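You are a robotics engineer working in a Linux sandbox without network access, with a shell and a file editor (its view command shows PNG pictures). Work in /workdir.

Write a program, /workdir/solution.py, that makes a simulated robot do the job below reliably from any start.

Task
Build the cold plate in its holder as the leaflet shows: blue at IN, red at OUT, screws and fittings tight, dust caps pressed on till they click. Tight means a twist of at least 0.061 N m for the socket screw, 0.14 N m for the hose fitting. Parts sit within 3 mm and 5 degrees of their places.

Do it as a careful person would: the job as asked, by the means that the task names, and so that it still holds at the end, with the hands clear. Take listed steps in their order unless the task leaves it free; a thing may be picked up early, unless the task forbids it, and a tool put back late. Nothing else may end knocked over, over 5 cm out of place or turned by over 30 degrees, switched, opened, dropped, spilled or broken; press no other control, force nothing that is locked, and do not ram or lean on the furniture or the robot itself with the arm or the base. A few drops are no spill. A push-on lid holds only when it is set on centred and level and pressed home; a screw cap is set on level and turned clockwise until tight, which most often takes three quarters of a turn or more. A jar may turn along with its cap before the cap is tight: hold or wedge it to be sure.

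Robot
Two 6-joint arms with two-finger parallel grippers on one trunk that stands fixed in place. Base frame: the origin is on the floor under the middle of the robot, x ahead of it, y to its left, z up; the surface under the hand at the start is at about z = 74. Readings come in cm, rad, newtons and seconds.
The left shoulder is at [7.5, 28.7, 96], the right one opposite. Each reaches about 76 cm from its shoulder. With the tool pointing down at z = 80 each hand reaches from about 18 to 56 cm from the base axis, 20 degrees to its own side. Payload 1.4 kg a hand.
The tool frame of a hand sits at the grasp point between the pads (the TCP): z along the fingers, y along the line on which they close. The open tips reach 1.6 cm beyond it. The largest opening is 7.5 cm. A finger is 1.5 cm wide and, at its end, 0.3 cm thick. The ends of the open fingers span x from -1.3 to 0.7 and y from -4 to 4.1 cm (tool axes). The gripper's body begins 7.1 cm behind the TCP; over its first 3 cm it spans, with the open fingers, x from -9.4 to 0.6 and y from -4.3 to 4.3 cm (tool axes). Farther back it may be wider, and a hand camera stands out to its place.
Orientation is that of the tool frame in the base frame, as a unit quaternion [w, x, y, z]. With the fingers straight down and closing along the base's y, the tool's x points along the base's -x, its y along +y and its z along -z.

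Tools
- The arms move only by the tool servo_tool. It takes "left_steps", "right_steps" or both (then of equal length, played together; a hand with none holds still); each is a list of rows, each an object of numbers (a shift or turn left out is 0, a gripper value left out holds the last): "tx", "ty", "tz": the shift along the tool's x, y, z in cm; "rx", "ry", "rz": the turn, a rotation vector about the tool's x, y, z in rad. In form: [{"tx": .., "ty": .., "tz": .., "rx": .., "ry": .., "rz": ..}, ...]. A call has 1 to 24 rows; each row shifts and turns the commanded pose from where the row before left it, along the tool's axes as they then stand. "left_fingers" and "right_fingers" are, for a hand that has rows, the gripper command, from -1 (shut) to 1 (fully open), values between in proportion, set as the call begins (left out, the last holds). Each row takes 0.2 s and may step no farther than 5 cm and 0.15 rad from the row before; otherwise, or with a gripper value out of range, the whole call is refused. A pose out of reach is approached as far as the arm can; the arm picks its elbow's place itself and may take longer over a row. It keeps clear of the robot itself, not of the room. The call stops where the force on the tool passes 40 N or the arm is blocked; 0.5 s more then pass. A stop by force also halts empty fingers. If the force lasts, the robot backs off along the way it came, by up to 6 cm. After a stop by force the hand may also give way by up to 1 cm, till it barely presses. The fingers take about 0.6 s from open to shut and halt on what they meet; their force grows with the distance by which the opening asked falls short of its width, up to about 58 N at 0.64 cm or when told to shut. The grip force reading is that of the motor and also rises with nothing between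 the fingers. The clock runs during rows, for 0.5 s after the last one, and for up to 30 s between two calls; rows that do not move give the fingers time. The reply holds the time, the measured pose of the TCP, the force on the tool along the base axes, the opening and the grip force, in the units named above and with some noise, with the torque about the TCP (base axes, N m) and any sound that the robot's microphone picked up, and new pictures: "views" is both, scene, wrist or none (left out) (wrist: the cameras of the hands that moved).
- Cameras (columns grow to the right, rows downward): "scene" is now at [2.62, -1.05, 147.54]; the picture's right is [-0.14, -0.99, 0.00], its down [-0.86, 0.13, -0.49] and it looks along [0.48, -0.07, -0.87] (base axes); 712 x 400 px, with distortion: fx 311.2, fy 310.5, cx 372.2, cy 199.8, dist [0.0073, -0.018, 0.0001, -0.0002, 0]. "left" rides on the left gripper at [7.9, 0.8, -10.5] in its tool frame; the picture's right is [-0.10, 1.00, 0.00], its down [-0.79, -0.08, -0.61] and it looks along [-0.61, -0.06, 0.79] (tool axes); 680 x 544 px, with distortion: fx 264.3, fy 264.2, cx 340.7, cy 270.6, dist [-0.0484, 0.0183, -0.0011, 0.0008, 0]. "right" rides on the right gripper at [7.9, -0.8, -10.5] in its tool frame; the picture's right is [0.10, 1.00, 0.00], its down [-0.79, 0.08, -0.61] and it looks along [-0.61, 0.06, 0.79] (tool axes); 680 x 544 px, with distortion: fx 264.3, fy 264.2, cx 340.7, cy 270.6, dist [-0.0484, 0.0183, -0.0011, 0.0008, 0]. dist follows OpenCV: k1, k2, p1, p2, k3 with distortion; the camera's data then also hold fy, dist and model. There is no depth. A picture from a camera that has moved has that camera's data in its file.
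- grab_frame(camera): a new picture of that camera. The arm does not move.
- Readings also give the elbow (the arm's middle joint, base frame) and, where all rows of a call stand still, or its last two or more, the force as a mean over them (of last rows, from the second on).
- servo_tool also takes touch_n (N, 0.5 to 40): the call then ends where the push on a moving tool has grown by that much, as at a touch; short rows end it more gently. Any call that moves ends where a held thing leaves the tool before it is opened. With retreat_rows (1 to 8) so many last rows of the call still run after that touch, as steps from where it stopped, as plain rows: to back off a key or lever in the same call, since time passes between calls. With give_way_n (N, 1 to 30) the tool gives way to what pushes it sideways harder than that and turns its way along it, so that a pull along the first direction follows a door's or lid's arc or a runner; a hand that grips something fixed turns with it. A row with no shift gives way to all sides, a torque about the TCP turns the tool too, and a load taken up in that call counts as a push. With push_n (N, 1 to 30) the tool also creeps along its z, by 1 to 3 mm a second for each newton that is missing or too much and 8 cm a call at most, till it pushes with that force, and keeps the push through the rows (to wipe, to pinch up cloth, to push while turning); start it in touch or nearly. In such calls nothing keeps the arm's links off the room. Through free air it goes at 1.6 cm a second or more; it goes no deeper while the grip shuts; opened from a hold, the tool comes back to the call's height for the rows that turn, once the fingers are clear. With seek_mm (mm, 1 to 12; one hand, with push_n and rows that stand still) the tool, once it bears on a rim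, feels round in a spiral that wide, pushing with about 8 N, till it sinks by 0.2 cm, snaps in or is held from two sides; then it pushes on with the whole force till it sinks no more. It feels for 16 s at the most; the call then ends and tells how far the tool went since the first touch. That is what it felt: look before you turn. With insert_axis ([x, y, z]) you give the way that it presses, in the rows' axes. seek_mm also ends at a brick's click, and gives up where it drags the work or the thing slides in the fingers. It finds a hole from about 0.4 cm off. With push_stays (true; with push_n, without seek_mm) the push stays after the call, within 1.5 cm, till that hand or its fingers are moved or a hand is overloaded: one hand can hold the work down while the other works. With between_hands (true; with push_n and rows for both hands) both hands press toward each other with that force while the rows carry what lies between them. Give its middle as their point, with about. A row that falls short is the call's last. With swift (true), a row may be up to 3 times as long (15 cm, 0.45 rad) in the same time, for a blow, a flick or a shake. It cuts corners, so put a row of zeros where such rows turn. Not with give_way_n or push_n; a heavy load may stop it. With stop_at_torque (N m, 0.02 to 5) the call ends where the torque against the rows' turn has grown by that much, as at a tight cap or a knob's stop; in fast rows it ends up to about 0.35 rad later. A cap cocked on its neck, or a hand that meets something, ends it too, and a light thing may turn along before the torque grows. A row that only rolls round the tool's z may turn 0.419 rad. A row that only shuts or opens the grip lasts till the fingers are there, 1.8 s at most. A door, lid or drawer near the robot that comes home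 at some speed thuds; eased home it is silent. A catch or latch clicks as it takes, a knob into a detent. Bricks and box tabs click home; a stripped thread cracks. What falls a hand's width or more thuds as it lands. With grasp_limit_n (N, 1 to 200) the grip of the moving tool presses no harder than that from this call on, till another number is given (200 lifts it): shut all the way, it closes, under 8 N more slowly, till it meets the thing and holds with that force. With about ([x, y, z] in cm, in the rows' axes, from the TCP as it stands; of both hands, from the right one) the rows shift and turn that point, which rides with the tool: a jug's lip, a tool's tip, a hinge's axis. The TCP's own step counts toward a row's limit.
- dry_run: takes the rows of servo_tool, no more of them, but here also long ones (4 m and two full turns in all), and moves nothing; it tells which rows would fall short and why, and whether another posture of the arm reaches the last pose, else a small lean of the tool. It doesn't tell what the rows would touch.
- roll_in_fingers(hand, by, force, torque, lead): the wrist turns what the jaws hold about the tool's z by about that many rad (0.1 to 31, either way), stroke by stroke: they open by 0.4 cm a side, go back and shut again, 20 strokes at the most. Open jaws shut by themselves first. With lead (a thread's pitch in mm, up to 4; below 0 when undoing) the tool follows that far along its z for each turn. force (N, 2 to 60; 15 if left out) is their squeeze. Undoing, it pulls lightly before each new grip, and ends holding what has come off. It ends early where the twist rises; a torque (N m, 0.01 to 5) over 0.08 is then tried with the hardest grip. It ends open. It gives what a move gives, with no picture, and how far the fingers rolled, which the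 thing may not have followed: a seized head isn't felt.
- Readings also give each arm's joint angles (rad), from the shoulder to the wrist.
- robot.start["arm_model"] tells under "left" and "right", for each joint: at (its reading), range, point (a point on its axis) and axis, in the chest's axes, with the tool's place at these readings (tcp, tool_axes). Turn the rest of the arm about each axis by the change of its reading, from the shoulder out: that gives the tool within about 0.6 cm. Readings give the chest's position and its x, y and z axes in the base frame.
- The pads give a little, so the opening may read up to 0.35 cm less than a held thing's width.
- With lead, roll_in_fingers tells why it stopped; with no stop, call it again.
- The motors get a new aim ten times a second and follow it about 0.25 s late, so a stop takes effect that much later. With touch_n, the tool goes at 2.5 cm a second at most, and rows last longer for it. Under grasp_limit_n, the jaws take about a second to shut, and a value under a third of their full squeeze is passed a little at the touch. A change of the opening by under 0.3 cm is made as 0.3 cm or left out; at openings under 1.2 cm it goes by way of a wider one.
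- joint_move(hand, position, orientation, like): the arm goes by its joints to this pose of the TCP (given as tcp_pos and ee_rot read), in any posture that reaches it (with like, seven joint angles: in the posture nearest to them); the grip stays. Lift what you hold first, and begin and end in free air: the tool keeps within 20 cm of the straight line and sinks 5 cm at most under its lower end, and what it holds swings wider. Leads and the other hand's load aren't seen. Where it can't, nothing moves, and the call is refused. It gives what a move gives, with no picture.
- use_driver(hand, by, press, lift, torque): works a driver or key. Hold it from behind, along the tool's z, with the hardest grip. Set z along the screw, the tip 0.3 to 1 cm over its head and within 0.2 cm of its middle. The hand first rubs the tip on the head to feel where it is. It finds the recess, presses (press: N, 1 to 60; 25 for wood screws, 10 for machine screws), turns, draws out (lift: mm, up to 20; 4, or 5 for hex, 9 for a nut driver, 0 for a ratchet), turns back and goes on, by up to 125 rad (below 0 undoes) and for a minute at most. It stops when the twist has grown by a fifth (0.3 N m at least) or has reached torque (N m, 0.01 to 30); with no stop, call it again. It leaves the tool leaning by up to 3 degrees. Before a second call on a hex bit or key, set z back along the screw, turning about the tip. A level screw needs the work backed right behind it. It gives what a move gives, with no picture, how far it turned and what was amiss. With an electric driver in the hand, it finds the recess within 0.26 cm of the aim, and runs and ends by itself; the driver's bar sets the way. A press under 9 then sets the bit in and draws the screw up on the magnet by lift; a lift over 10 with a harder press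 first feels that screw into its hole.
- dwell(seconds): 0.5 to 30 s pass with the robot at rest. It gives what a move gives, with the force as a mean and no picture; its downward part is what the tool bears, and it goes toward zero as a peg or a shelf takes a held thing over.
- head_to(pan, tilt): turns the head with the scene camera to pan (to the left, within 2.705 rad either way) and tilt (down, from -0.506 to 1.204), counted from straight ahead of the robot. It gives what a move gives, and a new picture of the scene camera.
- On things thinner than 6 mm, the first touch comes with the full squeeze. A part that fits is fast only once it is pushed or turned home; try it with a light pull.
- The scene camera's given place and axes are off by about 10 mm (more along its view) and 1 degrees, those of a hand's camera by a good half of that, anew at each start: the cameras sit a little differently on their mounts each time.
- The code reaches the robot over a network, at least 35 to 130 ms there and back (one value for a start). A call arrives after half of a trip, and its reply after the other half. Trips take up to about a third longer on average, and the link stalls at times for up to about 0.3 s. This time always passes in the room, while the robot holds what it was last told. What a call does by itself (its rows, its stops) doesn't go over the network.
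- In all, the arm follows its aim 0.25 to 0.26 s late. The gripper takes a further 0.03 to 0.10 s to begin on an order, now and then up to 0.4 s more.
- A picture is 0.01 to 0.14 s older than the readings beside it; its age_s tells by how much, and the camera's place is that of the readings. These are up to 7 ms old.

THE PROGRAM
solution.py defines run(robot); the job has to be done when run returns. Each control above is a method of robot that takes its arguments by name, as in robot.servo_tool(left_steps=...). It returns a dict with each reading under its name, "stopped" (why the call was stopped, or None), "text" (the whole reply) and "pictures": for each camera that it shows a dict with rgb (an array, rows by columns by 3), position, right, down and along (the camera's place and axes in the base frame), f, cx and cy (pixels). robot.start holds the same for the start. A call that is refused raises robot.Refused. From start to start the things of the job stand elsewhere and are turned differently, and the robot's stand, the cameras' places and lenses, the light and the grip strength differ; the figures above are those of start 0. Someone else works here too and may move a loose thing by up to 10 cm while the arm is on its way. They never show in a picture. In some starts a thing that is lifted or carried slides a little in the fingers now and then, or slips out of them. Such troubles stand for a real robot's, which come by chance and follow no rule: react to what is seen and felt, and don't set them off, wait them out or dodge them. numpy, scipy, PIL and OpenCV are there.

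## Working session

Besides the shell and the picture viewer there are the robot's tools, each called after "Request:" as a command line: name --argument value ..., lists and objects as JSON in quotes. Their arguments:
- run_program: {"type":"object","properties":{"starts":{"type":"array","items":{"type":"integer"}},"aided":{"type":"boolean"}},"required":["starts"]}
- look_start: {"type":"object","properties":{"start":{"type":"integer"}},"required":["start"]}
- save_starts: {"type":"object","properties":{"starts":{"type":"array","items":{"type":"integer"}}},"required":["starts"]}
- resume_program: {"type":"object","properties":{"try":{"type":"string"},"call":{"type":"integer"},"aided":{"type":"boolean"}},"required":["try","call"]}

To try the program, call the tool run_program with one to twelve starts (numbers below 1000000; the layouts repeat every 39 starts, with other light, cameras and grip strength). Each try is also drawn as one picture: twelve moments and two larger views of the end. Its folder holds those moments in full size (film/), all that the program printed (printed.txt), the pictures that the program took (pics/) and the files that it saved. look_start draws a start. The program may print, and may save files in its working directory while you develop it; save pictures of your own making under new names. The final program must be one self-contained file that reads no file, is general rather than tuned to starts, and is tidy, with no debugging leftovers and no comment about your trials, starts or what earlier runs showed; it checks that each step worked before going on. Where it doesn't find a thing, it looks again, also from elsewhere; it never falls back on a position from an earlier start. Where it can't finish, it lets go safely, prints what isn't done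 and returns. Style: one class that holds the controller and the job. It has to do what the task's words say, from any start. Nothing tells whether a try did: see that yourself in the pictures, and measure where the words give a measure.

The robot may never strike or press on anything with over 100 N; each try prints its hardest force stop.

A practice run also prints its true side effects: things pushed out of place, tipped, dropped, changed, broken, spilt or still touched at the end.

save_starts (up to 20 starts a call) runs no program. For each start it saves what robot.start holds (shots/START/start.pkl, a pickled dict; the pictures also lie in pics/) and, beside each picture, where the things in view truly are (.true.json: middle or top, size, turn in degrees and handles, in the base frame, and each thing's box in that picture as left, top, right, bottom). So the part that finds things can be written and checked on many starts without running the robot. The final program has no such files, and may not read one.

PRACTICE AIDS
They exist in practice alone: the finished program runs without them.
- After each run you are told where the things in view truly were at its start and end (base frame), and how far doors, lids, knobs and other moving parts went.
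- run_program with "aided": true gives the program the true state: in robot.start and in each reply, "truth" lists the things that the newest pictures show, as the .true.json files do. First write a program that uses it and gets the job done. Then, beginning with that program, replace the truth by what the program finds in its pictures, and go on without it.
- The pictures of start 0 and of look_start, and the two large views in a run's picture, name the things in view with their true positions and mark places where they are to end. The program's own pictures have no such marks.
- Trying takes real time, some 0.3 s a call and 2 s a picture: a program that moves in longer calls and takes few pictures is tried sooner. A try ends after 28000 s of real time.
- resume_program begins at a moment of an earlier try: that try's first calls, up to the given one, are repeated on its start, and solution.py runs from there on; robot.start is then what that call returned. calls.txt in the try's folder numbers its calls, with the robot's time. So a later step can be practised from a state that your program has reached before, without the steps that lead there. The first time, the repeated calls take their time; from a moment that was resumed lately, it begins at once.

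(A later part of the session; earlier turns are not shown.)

```bash
cd /workdir && cat src/30_parts.py src/40_motion.py
```

```text
# ----------------------------------------------------------------------------------------------
# The things on the bench. Each has its origin in the middle of its underside and z up when fitted.
# ----------------------------------------------------------------------------------------------

PLATE = (5.6, 2.8)
HOLDER_HEIGHT, BASE_HEIGHT, GASKET_HEIGHT, MANIFOLD_HEIGHT, FIN_HEIGHT = 0.8, 0.75, 0.2, 1.6, 1.25
POCKET_DEPTH, PIN_HEIGHT, SCREW_DEPTH, FITTING_DEPTH, CAP_SEAT = 0.25, 1.0, 1.85, 0.05, 1.5
SCREW_HOLES = ((4.8, 2.0), (-4.8, -2.0), (4.8, -2.0), (-4.8, 2.0))
RACKS = (((-5, -18), (1.7, 4.25), 1.15), ((-13, -18), (1.3, 5.8), 1.65))
PORTS = {"blue": -2.4, "red": 2.4}
TINTS = {"blue": BLUE, "red": RED}
HUES = {"blue": (200, 250), "red": (340, 370)}
PARTS = {"gasket": 1, "manifold": 1, "base": 1, "fin": 2, "blue fitting": 1, "red fitting": 1, "blue cap": 1, "red cap": 1,
         "screw": 4}


def finger_outline(opening):
    lines = (((0.57, 0.285, 1.4), (0.57, 0.726, -1.1), EY), ((0.57, 0.861, -1.5), (0.57, 2.197, -4.7), EY),
             ((-0.585, 0.008, 1.4), (-1.77, 0.012, 0.1), -EY), ((-1.77, 0.012, 0.1), (-3.12, 0.1, -1.4), -EY),
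             ((-3.12, 0.1, -1.4), (-4.73, 0.218, -3.1), -EY), ((0.5, 0.05, 1.55), (0.5, 0.25, 1.55), EZ))
    return np.vstack([line_edge((a + EY * opening / 2) * mirror, (b + EY * opening / 2) * mirror, out * mirror, DARK, 0.08, 0)
                      for a, b, out in lines for mirror in ((1, 1, 1), (1, -1, 1))])


def gripper_hulls(opening):
    """Convex pieces of the gripper, as corner points in the tool frame."""
    cuts = ((1.55, -0.6, 0, 0.28), (0.1, -1.8, 0, 0.52), (-1.4, -3.15, 0.1, 0.85), (-3.1, -4.8, 0.2, 1.55),
            (-5, -9.4, 0.2, 2.4), (-7.1, -9.4, 0, 3))
    hulls = [[(x, s * (opening / 2 + y), z) for z, back, inner, outer in pair for x in (back, 0.57) for y in (inner, outer)]
             for pair in itertools.pairwise(cuts) for s in (1, -1)]
    return hulls + [list(itertools.product((-9.4, 0.6), (-5, 5), (-6.3, -10)))]


def on_finger(x, z):
    """Tells for places in the tool frame if they lie within a finger's profile."""
    return (z < 1.7) & (x < 0.7) & (x > 0.85 * z - 2.1)


def holder_outline(eye):
    top = HOLDER_HEIGHT
    edges = [patch_edge((0, 0, top - 0.14), (5.23, 8.22), YELLOW), patch_edge((-4.31, 2.4, top), (0.615, 1.4), BLUE),
             patch_edge((-4.31, -2.4, top), (0.615, 1.4), RED)]
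    return np.vstack(edges + [ring_edge((x, y, top + 0.18), 0.125, DARK, 8) for x in (4.5, -4.5) for y in (7.5, -7.5)])


def bench_outline(eye):
    """The holder together with the dark racks beside it, which still show where glare washes the holder out."""
    edges = [holder_outline(eye)]
    for centre, (x, y), height in RACKS:
        for n, a, b in list(sides((x, y)))[:2]:
            lift = np.r_[centre, height * ((eye[:2] - centre) @ n[:2] < x)]
            edges.append(line_edge(a + lift, b + lift, n, DARK, 0.15))
    return np.vstack(edges)


def leaflet_outline(eye):
    """The board leans back from the front edge of its foot; the foot's other edges show from behind."""
    board = np.array([(-9.65, 21, 0), (-9.65, -21, 0), (4.4, -21, 26.3), (4.4, 21, 26.3)])
    edges = [line_edge(a, b, unit(a + b - 2 * board.mean(0)), BRIGHT if eye[0] < 0 else ANY, 1)
             for a, b in zip(board, np.roll(board, -1, 0))]
    foot = [line_edge(a, b, n, BRIGHT, 1) for n, a, b in sides((9.65, 21)) if n[0] >= 0]
    return np.vstack(edges if eye[0] < 0 else edges[1:] + foot)


def hole_edges(height, radius, tint):
    return [ring_edge((x, y, height), radius, tint, 12) for x, y in SCREW_HOLES]


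def base_outline(eye):
    edges = [patch_edge(BASE_HEIGHT * EZ, PLATE, ANY)] + hole_edges(BASE_HEIGHT, 0.21, DARK)
    for x, (n, a, b) in itertools.product((2.1, -2.1), sides((1.62, 1.32))):
        centre = np.array([x, 0, BASE_HEIGHT])
        if unit(eye - centre) @ n < -0.4:
            edges.append(line_edge(a + centre, b + centre, n, DARK))
    return np.vstack(edges)


def fin_outline(eye):
    edges = [patch_edge(FIN_HEIGHT * EZ, (1.6, 1.3), ANY, 0.12)]
    for n, a, b in sides((1.6, 1.3)):
        if (eye - a) @ n > 0:
            edges.append(line_edge(a + 0.03 * EZ, b + 0.03 * EZ, n, ANY))
            for corner, out in ((a, a - b), (b, b - a)):
                if (eye - corner) @ out < 0:
                    edges.append(line_edge(corner, corner + FIN_HEIGHT * EZ, unit(corner), ANY))
    return np.vstack(edges)


def gasket_outline(eye):
    """Where an outer wall of the gasket shows, the green ends at that wall's foot."""
    hollow = np.negative(GREEN)
    outer = patch_edge(GASKET_HEIGHT * EZ, PLATE, GREEN)
    outer[np.sum((eye - outer[:, :3]) * outer[:, 6:9], 1) > 0, 2] = 0.03
    holes = hole_edges(GASKET_HEIGHT, 0.26, hollow) + [ring_edge((x, 0, GASKET_HEIGHT), 0.21, hollow, 12) for x in (4.9, -4.9)]
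    return np.vstack(holes + [outer, patch_edge(GASKET_HEIGHT * EZ, (3.95, 1.46), hollow)])


def manifold_outline(eye):
    top = MANIFOLD_HEIGHT
    edges = hole_edges(top, 0.25, DARK) + [ring_edge((x, 0, top), 0.19, DARK, 12) for x in (4.9, -4.9)]
    edges += [line_edge(a + top * EZ, b + top * EZ, n, ANY if (eye - a) @ n > 0 else DARK) for n, a, b in sides(PLATE)]
    for colour, x in PORTS.items():
        edges += [ring_edge((x, 0, top + 0.02), 1.52, TINTS[colour], 24), ring_edge((x, 0, top), 0.65, DARK),
                  ring_edge((x, 0, top + 0.02), 1.11, np.negative(TINTS[colour]), 24)]
    return np.vstack(edges)


def brightness(view, T, points):
    return sample(view.image, project(view, apply(T, points))).max(1)


def screw_telltale(view, T):
    """From -1 to 1, how well the picture bears out the way round that a screw lies: its head shines."""
    head, tip = (np.percentile(brightness(view, T, box_hulls([block((0.3, 0.3), z + 0.4, foot=z)], 0)[0]), 90) for z in (2.25, 0.1))
    return np.clip(3 * (head - tip) / (head + tip + 0.05), -1, 1)


def cap_telltale(view, T):
    """From -1 to 1, how well the picture bears out the way round that a cap lies: its mouth is dark."""
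    facing = unit(apply(inverse(T), view.T[:3, 3]) - EZ)[2]
    inner, rim = (np.median(brightness(view, T, ring_edge(2 * EZ * (facing > 0), r, ANY)[:, :3])) for r in (0.2, 0.56))
    return np.clip(8 * (inner / (rim + 0.01) - 0.8), -1, 1) * np.clip(2.5 * facing, -1, 1) ** 3


def block(half, height, centre=(0, 0), foot=0.0):
    return pose((*centre, (foot + height) / 2)), (*half, (height - foot) / 2)


def box_hulls(boxes, margin):
    lattice = np.array(list(itertools.product((1, 0.5, 0, -0.5, -1), repeat=3)))
    return [apply(frame, lattice * np.add(half, margin)) for frame, half in boxes]


HANDLING = {"telltale": None, "slants": (), "weight": 0, "drop": 0, "within": 0.06, "circles": (), "snug": False, "press": 0}


def flat_shape(outline, half, height, *extras, **handling):
    return SimpleNamespace(outline=outline, half=half, height=height, profile=None, boxes=[block(half, height), *extras],
                           **{**HANDLING, **handling})


def turned_shape(*profile, marks=(), **handling):
    """Marks are rings that show from the top, each a height, a radius and a colour direction."""
    height = profile[-1][2]

    def outline(eye):
        rings = [ring_edge(z * EZ, radius, tint, 20) for z, radius, tint in marks if unit(eye - height * EZ)[2] > 0.5]
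        return np.vstack([turned_outline(profile, eye)] + rings)
    rims = np.vstack([ring_edge(z * EZ, radius, ANY, 16)[:, :3] for row in profile for z, radius in (row[:2], row[2:4])])
    return SimpleNamespace(outline=outline, height=height, profile=profile, half=(max(row[1] for row in profile),) * 2, rims=rims,
                           boxes=[block((0.9 * max(r0, r1),) * 2, z1, foot=z0) for z0, r0, z1, r1, _ in profile],
                           **{**HANDLING, **handling})


# Handling: the weight and the squeeze (N); how high the fingertips are on the standing part; where along its axis they
# take the lying part, the best place first; its tilt and its middle's height at rest on its side, and where it
# leans on something (slants).
# Mounting, as heights over the seat: where it is lined up (gate), where it is let go (drop) and how far
# off it may be seen to end (slack). Where it sticks it is worked in by circles of a radius and a force each.
# A snug one has to land right in its pocket instead. A push fit is pressed home with a force (press).
SHAPES = {
    "holder": flat_shape(holder_outline, (5.2, 8.2), HOLDER_HEIGHT,
                         *(block((0.55, 0.6), HOLDER_HEIGHT + 0.55, (x, y)) for x in (2.65, -2.65) for y in (5.4, -5.4))),
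    "bench": flat_shape(bench_outline, (5.2, 8.2), HOLDER_HEIGHT),
    "leaflet": SimpleNamespace(outline=leaflet_outline, half=(9.65, 21), height=0, profile=None, telltale=None, boxes=[
        block((9.65, 21), 0.3), (pose((-2.6, 0, 13.2), rot(0.49 * EY)), (0.8, 21.5, 15.5)),
        (pose((1.6, 0, 8), rot(-0.4 * EY)), (4.5, 15, 13))]),
    "base": flat_shape(base_outline, PLATE, BASE_HEIGHT,
                       *(block((0.2, 0.2), BASE_HEIGHT + PIN_HEIGHT, (x, 0)) for x in (4.9, -4.9)),
                       hues=(10, 44), weight=4, squeeze=50, tips=0.08, gate=0.75, slack=0.35, circles=((0.2, 2), (0.4, 2))),
    "fin": flat_shape(fin_outline, (1.6, 1.3), FIN_HEIGHT, hues=(10, 44), squeeze=25, tips=0.42, gate=0.7, within=0.15,
                      slack=0.15, snug=True, press=22),
    "gasket": flat_shape(gasket_outline, PLATE, GASKET_HEIGHT, hues=(100, 160), squeeze=6, tips=-0.3,
                         gate=1.15, drop=0.45, slack=0.35, circles=((0.1, 1), (0.2, 2))),
    "manifold": flat_shape(manifold_outline, PLATE, MANIFOLD_HEIGHT, hues=(200, 370), weight=1, squeeze=40, tips=0.3,
                           gate=1.0, slack=0.5, circles=((0.2, 2), (0.4, 2))),
    "screw": turned_shape((0, 0.17, 0.1, 0.25, ANY), (0.1, 0.25, 2.2, 0.25, ANY), (2.2, 0.425, 2.7, 0.425, ANY),
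                          marks=((2.7, 0.41, BRIGHT), (2.7, 0.22, DARK)), hues=None, telltale=screw_telltale, squeeze=30,
                          tips=1.95, waists=(2.45, 1.4, 0.6), rest=1.49, side_height=0.33, slants=((1.15, 0.8), (1.9, 0.75)),
                          gate=2.22, drop=1.25, slack=0.4),
    **{f"{colour} fitting": turned_shape((0, 0.62, 0.45, 0.62, ANY), (0.45, 1.09, 1.5, 1.09, tint), (1.5, 0.45, 3.2, 0.45, ANY),
                                         hues=HUES[colour], squeeze=30, tips=1.9, waists=(2.75, 1.0),
                                         rest=math.pi / 2, side_height=1.09, slants=((1.97, 1.0), (1.2, 1.4), (0.8, 1.5)),
                                         gate=0.45, drop=-0.1, slack=0.25, circles=((0.2, 1),))
       for colour, tint in TINTS.items()},
    **{f"{colour} cap": turned_shape((0, 0.7, 1.85, 0.7, tint), (1.85, 0.7, 2.0, 0.55, tint),
                                     marks=((1.85, 0.7, ANY), (2.0, 0.55, ANY)),
                                     hues=HUES[colour], telltale=cap_telltale, squeeze=15, tips=0.9, waists=(1.45,),
                                     rest=math.pi / 2, side_height=0.7, gate=1.95, drop=0.5, slack=0.15,
                                     circles=((0.1, 2), (0.2, 3), (0.3, 4)), press=30)
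       for colour, tint in TINTS.items()},
}

# Threads: the twist that counts as tight (N m), the turns and the way down to there (cm), the width that the
# fingers turn it by, and how high over the manifold their tips stay.
THREADS = {"screw": SimpleNamespace(torque=0.061, turns=4.0, way=0.34, width=0.85, tips=0.1),
           **{f"{colour} fitting": SimpleNamespace(torque=0.14, turns=3.0, way=0.4, width=2.15, tips=0.25) for colour in TINTS}}

# What is bolted to the bench round the holder: the gasket's stand, two racks and the driver in its block.
FIXTURES = [block((3.3, 0.45), 1.7, (-12, y)) for y in (15, 21)] + [
    box for centre, (x, y), height in (((-12, 18), (1.6, 4.5), 1.2), *RACKS, ((-3.5, -32), (1.9, 1.9), 13.6))
    for box in (block((x, y), height, centre), block((x, y + 1.3), 0.2, centre))]
RACK_HOLES = [(-13, -18 + y) for y in (-4.5, -1.5, 1.5, 4.5)] + [(-5, -16), (-5, -20)]
GASKET_STAND, BENCH_STEP = 1.7, 0.25
BENCH = np.stack(np.meshgrid(np.arange(-21, 24, BENCH_STEP), np.arange(-44, 52, BENCH_STEP), 0), -1)[:, :, 0]
# Of these things only some pieces have colours like a part's.
COLOURED = {"holder": [block((0.6, 3.8), 0.9, (-4.3, 0))], "fixtures": FIXTURES[-2:], "screw": [],
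            "leaflet": SHAPES["leaflet"].boxes[1:2]}


def make_thing(kind, T, boxes=None):
    """A thing on the bench, sure once its pose is measured from near; the mark makes it equal to itself alone."""
    shape = SHAPES.get(kind)
    return SimpleNamespace(mark=object(), kind=kind, T=T, shape=shape, boxes=boxes or shape.boxes, fitted=False, sure=False,
                           turned=0.0, twists=[0.05])


def middle(thing):
    return apply(thing.T, EZ * thing.shape.height / 2)


def standing(thing):
    return thing.T[2, 2] > 0.9


def misfit(thing, seat):
    """How far a part is beside its seat and how far over it, at its worst corner or along its axis."""
    shape = thing.shape
    points = np.outer((0.25, 0.6), EZ * shape.height) if shape.profile else corners(shape.half)
    gaps = apply(thing.T, points) - apply(seat, points)
    return norm(gaps[:, :2]).max(), gaps[:, 2].max()


def lying(centre, heading, tilt, height):
    """The pose of a turned part round that centre, its top tipped by tilt toward the heading."""
    return pose(centre, rot(EZ * heading) @ rot(EY * tilt)) @ pose(-EZ * height / 2)


def girth(shape, z):
    return 2 * next(radius for _, radius, top, _, _ in shape.profile if top > z)


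def fouls(shape, hold, width):
    """Tells if the fingers, closing to that width, meet a wider section of a turned part."""
    x, y, z = apply(inverse(hold), shape.rims).T
    return np.any((np.abs(y) > width / 2 + 0.08) & on_finger(x, z))


def grip_pose(point, tip_height, heading, lean, aside=0.0):
    """The tool pose with the fingers' lowest corner at that height and, over the point, the pads' middle or a place aside of it."""
    R = attitude(heading, lean)
    pinch = R @ (np.clip(np.clip(0.6 * lean, -0.45, 0.35) + aside, -0.5, 0.45), 0, 1.25)
    drop = 1.55 * math.cos(lean) + 0.58 * abs(math.sin(lean))
    return pose((point[0] - pinch[0], point[1] - pinch[1], tip_height + drop), R)


def grip_ways(thing):
    """The ways to take a thing as it lies; the jaws square a skew one up. Those with a flaw will only do for laying it elsewhere."""
    T, shape, skews = thing.T, thing.shape, (0, 0.18, -0.18, 0.36, -0.36)
    if not shape.profile:
        holds = [(T[:3, 3] + shift * T[:3, turn], T[2, 3] + shape.tips, yaw_of(T[:3, turn]), 0, 2 * shape.half[1 - turn], 2 * abs(shift))
                 for turn in (0, 1) if shape.half[1 - turn] < 3 for shift in (0, 1.1, -1.1)]
    elif standing(thing):
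        point, skews = apply(T, EZ * shape.waists[0]), (0,)
        holds = [(point, point[2] + shape.tips - shape.waists[0], heading, 0, girth(shape, shape.waists[0]), 0)
< truncated lines 266-320 >
...d(grasp, -EY * apply(grasp, EZ * thing.shape.height / 2))


# ----------------------------------------------------------------------------------------------
# The controller and the job
# ----------------------------------------------------------------------------------------------

STIFFNESS = np.array([8000.0, 8000.0, 8000.0, 4000.0, 1000.0, 1000.0])
FRICTION_BAND = np.array([0.0075, 0.014, 0.009, 0.008, 0.007, 0.006])
SWING_PLAY = 0.0025
STROKE_STEP = 0.135
ANY_WAY = 24


class Assembler:
    """Moves the arms, finds the parts and builds the cold plate."""

    def __init__(self, robot):
        self.robot = robot
        self.now = dict(robot.start)
        self.things = []
        self.holder = self.workpiece = None
        self.clicked = False
        self.to_do = ["base", "fins", "gasket", "manifold", "screws", "fittings", "dust caps"]
        self.arms = {hand: SimpleNamespace(
            aim=self.motors(hand), swing=self.motors(hand)[0], way=np.ones(6), sag=np.zeros(6), band=FRICTION_BAND.copy(),
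            errors=ERROR_MEAN.copy(), sightings=[], drift=np.eye(4), held=None, grip=None, grasp=None, tried=[])
            for hand in HANDS}

    # ---- readings ----------------------------------------------------------------------------

    def call(self, control, **arguments):
        reply = getattr(self.robot, control)(**arguments)
        self.now.update(reply)
        self.clicked = self.clicked or any(sound in str(reply.get("heard")) for sound in ("snap", "click"))
        return reply

    def motors(self, hand):
        """The motors' angles, made to agree with the tool position, which is read more finely."""
        T = pose(self.now[hand + "_tcp_pos"], Rotation.from_quat(np.roll(self.now[hand + "_ee_rot"], -1)).as_matrix())
        q = np.delete(self.now[hand + "_joint angles"], 2)
        J = jacobian(hand, q) * np.array([[100], [100], [100], [1000], [1000], [1000]])
        miss = offset(forward(hand, q), T) * (100, 100, 100, 1000, 1000, 1000)
        return q + np.linalg.solve(J.T @ J + 1e6 * np.eye(6), J.T @ miss)

    def joints(self, hand):
        """The joint angles; the first joint follows its motor only once its play is taken up."""
        arm, q = self.arms[hand], self.motors(hand)
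        q[0] = arm.swing = np.clip(arm.swing, q[0] - SWING_PLAY, q[0] + SWING_PLAY)
        return q

    def tool(self, hand, q=None):
        arm = self.arms[hand]
        return arm.drift @ true_tool(hand, self.joints(hand) if q is None else q, arm.errors)[0]

    def opening(self, hand):
        return self.now[hand + "_grip_width"]

    def solve(self, hand, T):
        """The joint readings at which the true tool stands at T."""
        arm = self.arms[hand]
        T = inverse(arm.drift) @ T
        q = joints_for(hand, T) - arm.errors[:6]
        for _ in range(2):
            slopes = true_tool(hand, np.clip(q, JOINT_LOW, JOINT_HIGH), arm.errors)[1]
            q = joints_for(hand, nudged(T, -slopes[:, 6:] @ arm.errors[6:])) - arm.errors[:6]
        return q

    # ---- motion ------------------------------------------------------------------------------

    def drive(self, hand, aims, pace=3.0, **options):
        """Sends the commanded joint angles through the aims, by pace cm a row at most."""
        arm, path = self.arms[hand], [self.arms[hand].aim]
        for aim in aims:
            probes = [forward(hand, q) for q in np.linspace(path[-1], aim, 7)]
            steps = 6 * np.array([offset(A, B) for A, B in itertools.pairwise(probes)])
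            count = int(max(norm(steps[:, :3]).max() / pace, norm(steps[:, 3:]).max() / 0.144)) + 1
            path += list(np.linspace(path[-1], aim, count + 1)[1:])
        for first in range(0, len(path) - 1, 24):
            part = path[first:first + 25]
            steps = [inverse(forward(hand, a)) @ forward(hand, b) for a, b in itertools.pairwise(part)]
            rows = [dict(zip(("tx", "ty", "tz", "rx", "ry", "rz"), offset(np.eye(4), D).tolist())) for D in steps]
            reply = self.call("servo_tool", **{hand + "_steps": rows}, **options)
            arm.aim = part[-1]
            if reply["stopped"]:
                arm.aim = self.joints(hand)
                break
        if arm.held and ("left the tool" in str(reply["stopped"]) or self.opening(hand) < 0.3 * arm.grip.width):
            raise RuntimeError(f"the {self.let_go(hand).kind} has slipped out of the fingers")
        return reply

    def reset_aim(self, hand):
        """Makes the commanded pose the present one, for the robot alters it unannounced where a row falls short."""
        self.arms[hand].aim, self.arms[hand].sag = self.motors(hand), np.zeros(6)
        with contextlib.suppress(self.robot.Refused):
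            self.call("joint_move", hand=hand, position=self.now[hand + "_tcp_pos"], orientation=self.now[hand + "_ee_rot"],
                      like=self.now[hand + "_joint angles"])

    def droop(self, hand, q):
        """How far the soft joints give under the weight of the held part."""
        held = self.arms[hand].held
        return (held.shape.weight if held else 0) * jacobian(hand, q)[2] / STIFFNESS

    def move(self, hand, path, pace=3.0, push=None, **options):
        """Takes the joints along a path, leading each by the lag that its friction is known to cause.

        With push (N) the tool is in touch with something, and the soft joints are wound up to press down so hard.
        """
        arm, aims = self.arms[hand], []
        last, aim, moved = self.joints(hand), arm.aim, np.zeros(6, bool)
        for q in path:
            turning = (q - last) * arm.way < -0.0008
            moving = turning | ((q - last) * arm.way > 0.0003) | (push is not None)
            arm.swing = last[0] if turning[0] else arm.swing
            arm.way = np.where(turning, -arm.way, arm.way)
            aim = np.where(moving, q + arm.sag + self.droop(hand, q) + arm.band * arm.way, aim)
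            last, moved = np.where(moving, q, last), moved | moving
            aims.append(np.clip(aim - (push or 0) * jacobian(hand, q)[2] / STIFFNESS, JOINT_LOW - 0.05, JOINT_HIGH + 0.05))
        reply = self.drive(hand, aims, pace, **options)
        if push is None and not reply["stopped"]:
            short = np.clip(last - self.joints(hand), -0.03, 0.03) * moved
            arm.sag = np.clip(arm.sag + 0.5 * short, -0.05, 0.05)
            arm.band = np.clip(arm.band + 0.1 * short * arm.way, 0.6 * FRICTION_BAND, 1.3 * FRICTION_BAND)
        return reply

    def slide(self, hand, T, pace=1.5, **options):
        """Moves the tool to T in a straight line."""
        start = self.tool(hand)
        step = offset(start, T)
        count = int(max(norm(step[:3]) / (0.8 * pace), norm(step[3:]) / 0.11)) + 1
        path = [self.solve(hand, nudged(start, step * k / count)) for k in range(1, count + 1)]
        return self.move(hand, path, max(pace, 3.0), **options)

    def descent(self, hand, T):
        """The joint path of a short stroke down to T, which every joint begins from the same side each time."""
        path = [self.solve(hand, shifted(T, height * EZ)) for height in (0.6, 0.3, 0)]
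        return [path[0] - 0.005 * np.where(np.abs(path[2] - path[0]) > 0.0006, np.sign(path[2] - path[0]), 1)] + path

    def settle(self, hand, T, within=0.06, point=(0.0, 0.0, 0.0), span=3.0):
        """Comes down to T again and again, until a point of the tool lands within so many cm of its place.

        A turn about the vertical counts with the lever span.
        """
        path = self.descent(hand, T)
        for attempt in range(10):
            if attempt % 3 == 0 and np.abs(self.arms[hand].sag).max() > 0.035:
                self.reset_aim(hand)
            self.move(hand, path)
            miss = offset(self.tool(hand) @ pose(point), T @ pose(point))
            if norm(miss * (1, 1, 0.3, 1, 1, span)) < within * (1 + 0.1 * attempt):
                return True
            if attempt > 3 and norm(miss[:3]) > 0.8:
                raise RuntimeError(f"the {hand} hand is held off its aim")
        return False

    def sink(self, hand, depth):
        """Goes on straight down from where the tool has come to rest, leaving the friction of its joints as it is."""
        arm, T = self.arms[hand], self.tool(hand)
        lead = arm.aim - self.solve(hand, T)
        self.drive(hand, [self.solve(hand, shifted(T, -d * EZ)) + lead for d in np.linspace(0, depth, int(depth / 0.2) + 2)[1:]])

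    def set_fingers(self, hand, opening, force=200, width=0.0):
        """Opens the fingers so wide, or shuts them with a limited force on a width, and gives the opening reached."""
        order = {hand + "_fingers": float(np.clip(opening / 3.75 - 1, -1, 1)), "grasp_limit_n": force}
        for _ in range(4):
            before = self.opening(hand)
            self.drive(hand, [self.arms[hand].aim] * 2, **order)
            if min(abs(self.opening(hand) - before), abs(self.opening(hand) - opening - width) - 0.15) < 0.04:
                break
        return self.opening(hand)

    # ---- keeping clear -----------------------------------------------------------------------

    def balls(self, hand, q, T, opening):
        arm = self.arms[hand]
        local = hand_balls(hand, opening)
        return np.vstack([np.c_[apply(T, local[:, :3]), local[:, 3]],
                          arm_balls(hand, q + arm.errors[:6]) + np.r_[arm.errors[6:9], 0]])

    def surroundings(self, hand, close=False, without=None, alone=False):
        """What a hand has to keep off. In close work its fingers may come near the plates; alone, the other arm is away.

        If the other hand holds a part, it needs room to let that down.
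        """
        gone = [arm.held for arm in self.arms.values()] + [without]
        boxes = [(thing.T @ frame, half, close and thing.fitted and not thing.shape.profile)
                 for thing in self.things if thing not in gone for frame, half in thing.boxes]
        boxes += [(shifted(frame, self.arms[hand].errors[6:9]), half, False) for frame, half in ROBOT_BOXES]
        frames, halves, spared = map(np.array, zip(*boxes))
        other = OTHER[hand]
        balls = self.balls(other, self.joints(other), self.tool(other), self.opening(other))
        if self.arms[other].held:
            balls = np.vstack([balls, balls[FINGER_BALLS:] - (0, 0, 2.5, 0)])
        return SimpleNamespace(frames=frames, halves=halves, spared=spared, balls=balls[:0] if alone else balls)

    def clearance(self, hand, T, opening, around, q=None):
        """The least gap (cm) round the hand with the tool at T; below zero where the arm cannot stand so."""
        q = self.solve(hand, T) if q is None else q
        if joint_room(q) < 0:
            return joint_room(q) - 10
        balls = self.balls(hand, q, T, opening)
        gaps = box_gaps(balls, around.frames, around.halves)
        gaps[around.spared, :FINGER_BALLS] = np.inf
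        between = norm(balls[:, None, :3] - around.balls[:, :3]) - balls[:, 3:] - around.balls[:, 3]
        return min(gaps.min(), between.min(initial=99) - 2.5, (balls[TIP_BALLS:, 2] - balls[TIP_BALLS:, 3]).min() - TABLE)

    def risk(self, hand, path, opening, around):
        """By how much hand and load fall short of a safe margin along the joint path; near its ends less will do."""
        arm = self.arms[hand]

        def gap(q):
            T = self.tool(hand, q)
            least = self.clearance(hand, T, opening, around, np.clip(q, JOINT_LOW, JOINT_HIGH))
            if not arm.held:
                return least
            load = apply(T @ arm.grasp, np.vstack(box_hulls(arm.held.boxes, 0)))
            return min(least, load[:, 2].min() - TABLE, box_gaps(np.c_[load, np.zeros(len(load))], around.frames, around.halves).min())
        probes = np.vstack([np.linspace(a, b, int(np.abs(b - a).max() / 0.05) + 2) for a, b in itertools.pairwise(path)])
        gaps, way = np.array([gap(q) for q in probes]), np.r_[0, np.cumsum(norm(np.diff(probes, axis=0)))]
        margins = np.minimum(gaps[0] + 6 * way, gaps[-1] + 6 * (way[-1] - way)) - 0.2
        return np.max(np.minimum(margins, 4) - gaps) if gaps.min() > min(margins.min(), 0.1) else np.inf

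    def raised(self, hand, T, height):
        """Joints for a pose over T at that height, drawn toward the shoulder where the reach is short."""
        inward = unit((6 - T[0, 3], 30 * SIDE[hand] - T[1, 3], 0))
        lift = max(height - T[2, 3], 0)
        options = [self.solve(hand, shifted(T, lift * (EZ + k * inward))) for k in (0, 0.25, -0.25, 0.5)]
        return np.clip(max(options, key=lambda q: min(joint_room(q), 0)), JOINT_LOW, JOINT_HIGH)

    def route(self, hand, T, opening):
        """A joint path to T and its risk: over the top of everything but no higher than need be, backing off first if it has to."""
        self.arms[hand].drift = np.eye(4)
        start, here, goal, around = self.joints(hand), self.tool(hand), self.solve(hand, T), self.surroundings(hand)
        exits = [here] + [shifted(here, 8 * way) for way in (-here[:3, 2], SIDE[hand] * EY + 0.3 * EZ, 0.3 * EZ - EX)]
        best, least = None, np.inf
        for first in exits if joint_room(goal) > -0.08 else ():
            up, down = [] if first is here else [self.raised(hand, first, 0)], [goal]
            for height in TABLE + np.array([6, 9, 13, 18, 24, 30]):
                up += [self.raised(hand, first, height)] * bool(first[2, 3] < height - 0.5)
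                down += [self.raised(hand, T, height)] * bool(T[2, 3] < height - 0.5)
                risk = self.risk(hand, [start] + up + down[::-1], opening, around)
                if risk < least - 0.3:
                    best, least = up + down[::-1], risk
                if least <= 0.3:
                    return best, least
        return best, least

    def travel(self, hand, T, opening=None):
        """Takes the tool to T by the safest route, the more slowly the less room there is."""
        arm, options = self.arms[hand], {hand + "_fingers": min(opening / 3.75 - 1, 1.0)} if opening else {}
        for _ in range(2):
            path, risk = self.route(hand, T, opening or self.opening(hand))
            if not path or self.move(hand, path, 2.0 if risk > 1 else 3.0 if arm.held else 4.0, **options)["stopped"]:
                break
            if np.abs(arm.aim - self.droop(hand, arm.aim) - self.motors(hand)).max() > 0.05:
                self.reset_aim(hand)
            if norm(offset(self.tool(hand), self.tool(hand, path[-1])) * (1, 1, 1, 10, 10, 10)) < 2.5:
                return
        raise RuntimeError(f"the {hand} arm has no free way to {T[:3, 3].round(1)}")

    def park(self, hand):
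        s = SIDE[hand]
        T = pose((22, 45 * s, 102), attitude(0.7 * s, 0.35))
        if norm(offset(self.tool(hand), T)) > 4:
            self.travel(hand, T)

    def bearing(self, hand, point):
        return math.atan2(point[1] - 30 * SIDE[hand], point[0] - 6)
```

```bash
cd /workdir && sed -n 262,322p src/30_parts.py && cat src/50_sight.py
```

```text
                 for turn in (0, 1) if shape.half[1 - turn] < 3 for shift in (0, 1.1, -1.1)]
    elif standing(thing):
        point, skews = apply(T, EZ * shape.waists[0]), (0,)
        holds = [(point, point[2] + shape.tips - shape.waists[0], heading, 0, girth(shape, shape.waists[0]), 0)
                 for heading in np.arange(-1.5, 1.6, 0.3)]
    else:
        along, skews = yaw_of(T[:3, 2]), skews + (0.6, -0.6)
        floor = T[2, 3] + min(z * T[2, 2] - r * norm(T[2, :2]) for row in shape.profile for z, r in (row[:2], row[2:4]))
        holds = [(apply(T, EZ * z), along, 0, girth(shape, z), 0.2 * k) for k, z in enumerate(shape.waists)]
        holds += [(middle(thing), along + math.pi / 2, aside, shape.height, 0.6 + 3 * abs(aside)) for aside in (0, 0.5, -0.5)]
        holds = [(point, max(point[2] - depth, floor), heading, aside, width, flaw + 2 * (0.55 - depth))
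                 for depth in (0.55, 0.2) for point, heading, aside, width, flaw in holds]
    return [SimpleNamespace(pose=functools.partial(grip_pose, point, tips, heading + back + skew, aside=aside),
                            squared=functools.partial(grip_pose, point, tips, heading + back, aside=aside),
                            width=width, flaw=flaw + abs(skew) * bool(shape.profile), skew=abs(skew))
            for point, tips, heading, aside, width, flaw in holds for back in (0, math.pi) for skew in skews]


def resting_poses(thing):
    """The poses in which a thing stays put on the table, at the base frame's origin."""
    shape = thing.shape
    if not shape.profile:
        return [pose(TABLE * EZ)]
    on_side = lying((TABLE + shape.side_height) * EZ, 0, shape.rest, shape.height)
    return [on_side] if thing.kind == "screw" or not standing(thing) else [pose(TABLE * EZ), on_side]


def likely_poses(kind, spot, floor):
    """The poses, all ways round, in which a part may be found with its middle over a spot on the bench."""
    shape, (x, y) = SHAPES[kind], spot[:2]
    if not shape.profile:
        return [flat(x, y, z, turn) for z in [floor] + [TABLE + GASKET_STAND] * (kind == "gasket")
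                for turn in np.arange(0, 6.28 if kind == "manifold" else 3.14, 0.131)]
    ways = [(shape.rest, shape.side_height), *shape.slants]
    return [pose((x, y, floor + 0.35))] + [lying((x, y, floor + z), turn, tilt, shape.height)
                                           for tilt, z in ways for turn in np.arange(0, 6.28, 0.2095)]


def perched_poses(thing):
    """The poses in which a part may be left that is not quite in its seat: turned, tipped or raised a little."""
    if thing.shape.profile:
        return [thing.T @ pose(0.25 * EZ) @ turned_about(np.eye(4), 0.55 * thing.shape.height * EZ, rot(turn * EZ)[:, 0] * 0.14)
                for turn in np.arange(0, 6.2, 0.785)]
    tips = [(0 * EZ, rise) for rise in (0.25, 1.0)]
    tips += [(sign * axis * rise / half, min(rise, 0.5)) for axis, half in zip((EY, EX), thing.shape.half)
             for sign in (1, -1) for rise in (0.15, 0.35, 0.7, 1.15) if rise < 0.45 * half]
    return [thing.T @ flat(0, 0, rise, turn) @ pose(0 * EZ, rot(tip)) for tip, rise in tips for turn in np.arange(-0.3, 0.31, 0.1)]


def handover(shape, seat):
    """The pose in which the fingers part with a thing that is meant for that seat."""
    return seat if shape.press else shifted(seat, shape.drop * EZ)


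def squared_up(thing, grasp):
    """The pose that a thing takes in the tool frame as the jaws close on it from that one."""
    across = grasp[1, :3] * (1, 1, 0) if thing.shape.profile and abs(grasp[1, 2]) < 0.7 else np.round(grasp[1, :3])
    grasp = turned_about(grasp, PINCH, np.cross(grasp[:3, :3] @ unit(across), EY))
    return shifted(grasp, -EY * apply(grasp, EZ * thing.shape.height / 2))


    # ---- seeing ------------------------------------------------------------------------------

    def look(self, hand):
        """A new view from a hand's camera, with the grippers masked out."""
        arm = self.arms[hand]
        view = make_view(self.call("grab_frame", camera=hand)["pictures"][hand])
        view.q, view.opening = self.joints(hand), self.opening(hand)
        self.place_view(hand, view)
        self.mask(view, self.tool(OTHER[hand]), gripper_hulls(self.opening(OTHER[hand])))
        if arm.held:
            arm.held.T = view.tool @ arm.grasp
        return view

    def place_view(self, hand, view):
        errors = self.arms[hand].errors
        view.tool = self.arms[hand].drift @ true_tool(hand, view.q, errors)[0]
        view.T = view.tool @ camera_mount(hand, errors)
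        view.hidden[4:-4, 4:-4] = 0
        self.mask(view, view.tool, gripper_hulls(view.opening))

    @staticmethod
    def mask(view, T, hulls):
        for hull in hulls:
            points = apply(T, hull)
            pixels = project(view, points[(points - view.T[:3, 3]) @ view.T[:3, 2] > 1])
            if len(pixels) > 2:
                outline = cv2.convexHull(np.rint(pixels).astype(np.int32))
                cv2.fillConvexPoly(view.hidden, outline, 255)
                cv2.polylines(view.hidden, [outline], True, 255, 3)

    def outlook(self, hand, point, heading, lean, distance):
        """The clear tool pose nearest to that heading and lean from which the camera sees the point past the fingers."""
        radial = self.bearing(hand, point)
        for share, extra in sorted(itertools.product((1, 0.7, 0.4, 0), (0, 0.15, -0.15, 0.3, -0.3, 0.5, -0.5, 0.7, -0.7)),
                                   key=lambda option: abs(option[1]) - option[0]):
            T = pose(point, attitude(radial + share * wrap(heading - radial), lean + extra)) @ pose((-2.5, 0, -distance))
            if self.solve(hand, T)[2] > 0.7 and self.clearance(hand, T, 7.5, self.surroundings(hand)) > 2.5:
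                return T
        return None

    def vantage(self, hand, point, wish, distance, subject=None):
        """Takes a hand's camera to where it sees the point, along the line of sight that wish rates best; tells if it could."""
        around = self.surroundings(hand)
        boxes = [(t.T @ frame, half) for t in self.things if t is not subject for frame, half in t.boxes]
        options = itertools.product(self.bearing(hand, point) + np.arange(-1.2, 1.3, 0.3), np.arange(-0.5, 1, 0.15),
                                    ((-0.2, 0), (-0.45, 0), (-0.3, 0.55), (-0.3, -0.55)), (1, 1.2, 1.5, 1.9, 2.4))
        sights, poses = zip(*((attitude(heading, lean) @ unit((*ray, 1)) * distance * stretch, pose(point, attitude(heading, lean)))
                              for heading, lean, ray, stretch in options))
        sights, poses = np.array(sights), np.array(poses) @ pose(-CAMERA)
        poses[:, :3, 3] -= sights
        merits = (wish(unit(sights)) - norm(sights) / distance + 0.25 * self.comfort(hand, poses)
                  - 0.06 * norm(joints_for(hand, poses) - self.joints(hand)))
        radii, barred = around.balls[:, 3] + np.where(np.arange(len(around.balls)) < FINGER_BALLS, 0.1, 0.8), []
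        for k in np.argsort(-merits)[:np.isfinite(merits).sum()]:
            line = point - np.outer(np.arange(2, norm(sights[k])), unit(sights[k]))
            if (len(barred) < 8 and all(norm(offset(T, poses[k])) > 5 for T in barred)
                    and np.all(norm(line[:, None] - around.balls[:, :3]) > radii)
                    and obstructed(point - sights[k], ring_edge(point + 0.2 * EZ, 0.6, ANY, 6)[:, :3], boxes).mean() < 0.4
                    and self.clearance(hand, poses[k], 7.5, around) > 2):
                if self.route(hand, poses[k], 7.5)[0]:
                    self.travel(hand, poses[k], 7.5)
                    return True
                barred.append(poses[k])
        return False

    def witness(self, hand, point):
        """Brings a hand's camera to see the other's load past its fingers and across its line of sight; tells if it could."""
        other, R = self.arms[OTHER[hand]], self.tool(OTHER[hand])[:3, :3]
        load = apply(other.grasp, np.vstack(box_hulls(other.held.boxes, 0))[::4])[:, None]

        def wish(rays):
            out = -rays @ R
            x, _, z = (load + out * ((other.grip.width / 2 - load[..., 1:2] * np.sign(out[:, 1:2])) / (np.abs(out[:, 1:2]) + 0.01))).T
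            shown = 1 - on_finger(x, z).mean(1)
            return 1.5 * np.abs(out[:, 1]) + 4 * np.minimum(shown, 0.35) - 2 * np.maximum(rays[:, 2] + 0.5, 0)
        return self.vantage(hand, point, wish, 17, other.held)

    def calibrate(self, hand):
        """Learns where the camera and the fingers truly are, from views of the fingers and of the holder."""
        arm, centre, views = self.arms[hand], self.holder.T[:3, 3], []
        radial = self.bearing(hand, centre)
        for turn, lean, distance, aside in ((0, 0.3, 19, 0), (0.3, 0.1, 14, 12), (1.2, 0.5, 13, 0), (0.4, 0.85, 14, 0),
                                            (-0.6, 0.8, 14, 0), (-1.2, 0.4, 13, 0), (-0.3, 0.4, 12, -6), (0, 0.5, 11, 0)):
            T = self.outlook(hand, centre + EY * aside * SIDE[hand], radial + turn * SIDE[hand], lean, distance)
            if T is not None:
                self.travel(hand, T)
                views.append(self.look(hand))
        self.calibrate_mount(hand, views)
        for view in views + views[:2]:
            self.place_view(hand, view)
            guesses = [nudged(self.holder.T, np.r_[np.zeros(5), turn]) for turn in (0, 0.05, -0.05, 0.1, -0.1)]
            guesses = [T for _, T in sweep(view, guesses, holder_outline, 5)] if len(arm.sightings) < 3 else guesses
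            fits = [fit_pose([view], T, holder_outline, (2, 2, 2, 0.1, 0.1, 0.1), (14, 8, 4, 2, 2)) for T in guesses[:2]]
            fit = max(fits, key=lambda fit: fit.score, default=None)
            if fit and fit.score > 0.6 and fit.count > 120 and not any(s.q is view.q for s in arm.sightings):
                self.learn(hand, view, fit, self.holder.T)
        if len(arm.sightings) < 5:
            raise RuntimeError(f"the {hand} camera does not make out the holder")

    def calibrate_mount(self, hand, views):
        """The fingers stay dark in every view while the background changes, so the brightest pixels outline them."""
        edges = finger_outline(views[0].opening)
        first = views[0]
        picture = dict(rgb=200 * np.sort([view.image for view in views], 0)[len(views) // 2:].mean(0),
                       f=first.f[0], fy=first.f[1], cx=first.c[0], cy=first.c[1], dist=first.dist)
        view = make_view(picture, camera_mount(hand, ERROR_MEAN))
        view.q = None
        guesses = sweep(view, [pose(view.T[:3, 2] * depth) for depth in np.arange(-1.5, 1.6, 0.3)], lambda eye: edges, 2.2)
        fits = [fit_pose([view], T, lambda eye: edges, (1, 1, 1, 0.02, 0.02, 0.02), (14, 8, 4, 2, 2)) for _, T in guesses[:4]]
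        fit = max(fits, key=lambda fit: fit.score)
        if fit.score < 0.6:
            raise RuntimeError(f"the {hand} camera does not make out its fingers")
        self.learn(hand, view, fit, np.eye(4))

    def learn(self, hand, view, fit, T):
        """Adds a sighting of something that is known to stand at T, and fits the arm's errors to all sightings."""
        arm = self.arms[hand]
        arm.sightings.append(SimpleNamespace(q=view.q, relative=inverse(view.T) @ fit.T, T=T,
                                             noise=np.linalg.inv(fit.info + 1e-3 * np.eye(6))))
        for _ in range(3):
            info = np.diag(ERROR_SPREAD ** -2.0)
            pull = info @ (ERROR_MEAN - arm.errors)
            for sighting in arm.sightings:
                tool, slopes = np.eye(4), np.zeros((6, len(ERROR_MEAN)))
                if sighting.q is not None:
                    tool, slopes = true_tool(hand, sighting.q, arm.errors)
                camera = tool @ camera_mount(hand, arm.errors)
                seen = camera @ sighting.relative
                J = lever(seen[:3, 3] - tool[:3, 3]) @ slopes
                J[:, -6:] = lever(seen[:3, 3] - camera[:3, 3]) @ np.kron(np.eye(2), tool[:3, :3])
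                weighted = np.linalg.solve(sighting.noise + 1e-6 * J[:, :6] @ J[:, :6].T, J).T
                info, pull = info + weighted @ J, pull + weighted @ offset(seen, sighting.T)
            arm.errors = arm.errors + np.linalg.solve(info, pull)

    def outline(self, *things, at=None):
        """The outline of the things, in the first one's frame, less what other things hide; a lifted one shows against any colour."""
        into, pieces = inverse(things[0].T), []
        tinted = not any(arm.held is things[0] and arm.held.shape.profile for arm in self.arms.values())
        for thing in things:
            local = inverse(thing.T if at is None else at)
            boxes = [(local @ t.T @ frame, half) for t in self.things if t is not thing for frame, half in t.boxes]
            pieces.append((thing.shape, into @ thing.T, [box for box in boxes if norm(box[0][:3, 3]) < 13]))

        def edges_from(eye):
            found = []
            for shape, T, boxes in pieces:
                local = apply(inverse(T), eye)
                edges = shape.outline(local)
                edges = edges[~obstructed(local, edges[:, :3], boxes)] if boxes else edges
                found.append(np.hstack([apply(T, edges[:, :3]), edges[:, 3:6] @ T[:3, :3].T,
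                                        edges[:, 6:9] @ T[:3, :3].T, tinted * edges[:, 9:]]))
            return np.vstack(found)
        return edges_from

    def anchor(self, hand, view, point=None):
        """Puts a view right by the holder and its topmost plate, and with it the arm's place, unless it is of a point elsewhere."""
        arm, T = self.arms[hand], self.holder.T
        if point is not None and norm(point - T[:3, 3]) > 10:
            return view
        plate = sorted((t for t in self.assembly() if t.shape.half == PLATE), key=lambda t: t.T[2, 3])[-1:]
        outline, spread = self.outline(self.holder, *plate), (0.1, 0.1, 0.1, 0.004, 0.004, 0.004)
        fit = fit_pose([view], T, outline, spread, (8, 4, 2, 2))
        if fit.score < 0.7:
            shifts = np.array(list(itertools.product(np.arange(-0.9, 0.91, 0.1), repeat=3)))
            guess = shifted(T, shifts[scan([view], T, outline, shifts).argmax()])
            fit = max(fit, fit_pose([view], guess, outline, np.multiply(spread, 2), (12, 8, 4, 2, 2)), key=lambda fit: fit.score)
        for thing in [self.holder] + plate:
            if thing in plate:
                fit = fit_pose([view], thing.T, self.outline(thing), (0.05, 0.05, 0.02, 0.001, 0.001, 0.005), (3, 2))
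            if fit.score > 0.45 and fit.count > 40:
                fix = thing.T @ inverse(fit.T)
                arm.drift, view.T, view.tool = fix @ arm.drift, fix @ view.T, fix @ view.tool
        if arm.held:
            arm.held.T = view.tool @ arm.grasp
        return view

    def match(self, thing, views, guesses, radius, spread, basis=np.eye(6)):
        """The best fit of a thing to the views, from guesses that may be so many cm off in the last view."""
        return best_fit(views, guesses, thing.shape, radius, spread, basis, lambda T: self.outline(thing, at=T))

    def find(self, thing, view):
        """Refines where a loose thing lies; tells if it is still there."""
        fit = self.match(thing, [view], [thing.T], 0.4, (0.12, 0.12, 0.12, 0.01, 0.01, 0.05))
        if fit.score > 0.4:
            thing.T = fit.T
        return fit.score > 0.4

    def check_grasp(self, hand, *views, doubt=0.06):
        """Measures how the held part sits in the fingers, and gives the fit's score; the last view is the hand's own.

        It can slide and turn only in the plane of the pads, and counts as slid if that betters the score by more than doubt.
        One view tells little about depth, so it changes the grasp only where the part has plainly slid.
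        """
        arm, tool = self.arms[hand], views[-1].tool
        pinch, outline = apply(tool, PINCH), self.outline(arm.held)
        basis = lever(arm.held.T[:3, 3] - pinch) @ np.kron(np.eye(2), tool[:3, :3])
        loose = (0.2, 0.05, 0.2, 0.03, 0.1, 0.02)
        fit = fit_pose(views, arm.held.T, outline, loose if len(views) > 1 else (0.02, 0.02, 0.02, 0.01, 0.015, 0.01),
                       (4, 3, 2, 2), basis)
        if fit.score < (0.7 if len(views) > 1 else 0.45):
            steps = np.arange(-0.72, 0.73, 0.06)
            shifts, slides = np.array(list(itertools.product(steps, [0], steps))) @ tool[:3, :3].T, []
            for turn in np.arange(-0.48, 0.49, 0.04):
                T = turned_about(arm.held.T, pinch, tool[:3, 1] * turn)
                merits = scan(views, T, arm.held.shape.outline, shifts) - 0.1 * (norm(shifts) + abs(turn))
                slides.append((merits.max(), shifted(T, shifts[merits.argmax()])))
            for _, T in sorted(slides, key=lambda slide: -slide[0])[:3]:
                slid = fit_pose(views, T, outline, loose, (3, 2, 2), basis)
                fit = slid if slid.score > fit.score + doubt + 0.1 * (len(views) < 2) else fit
        if fit.score > 0.35:
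            arm.held.T, arm.grasp = fit.T, inverse(tool) @ fit.T
        return fit.score
```

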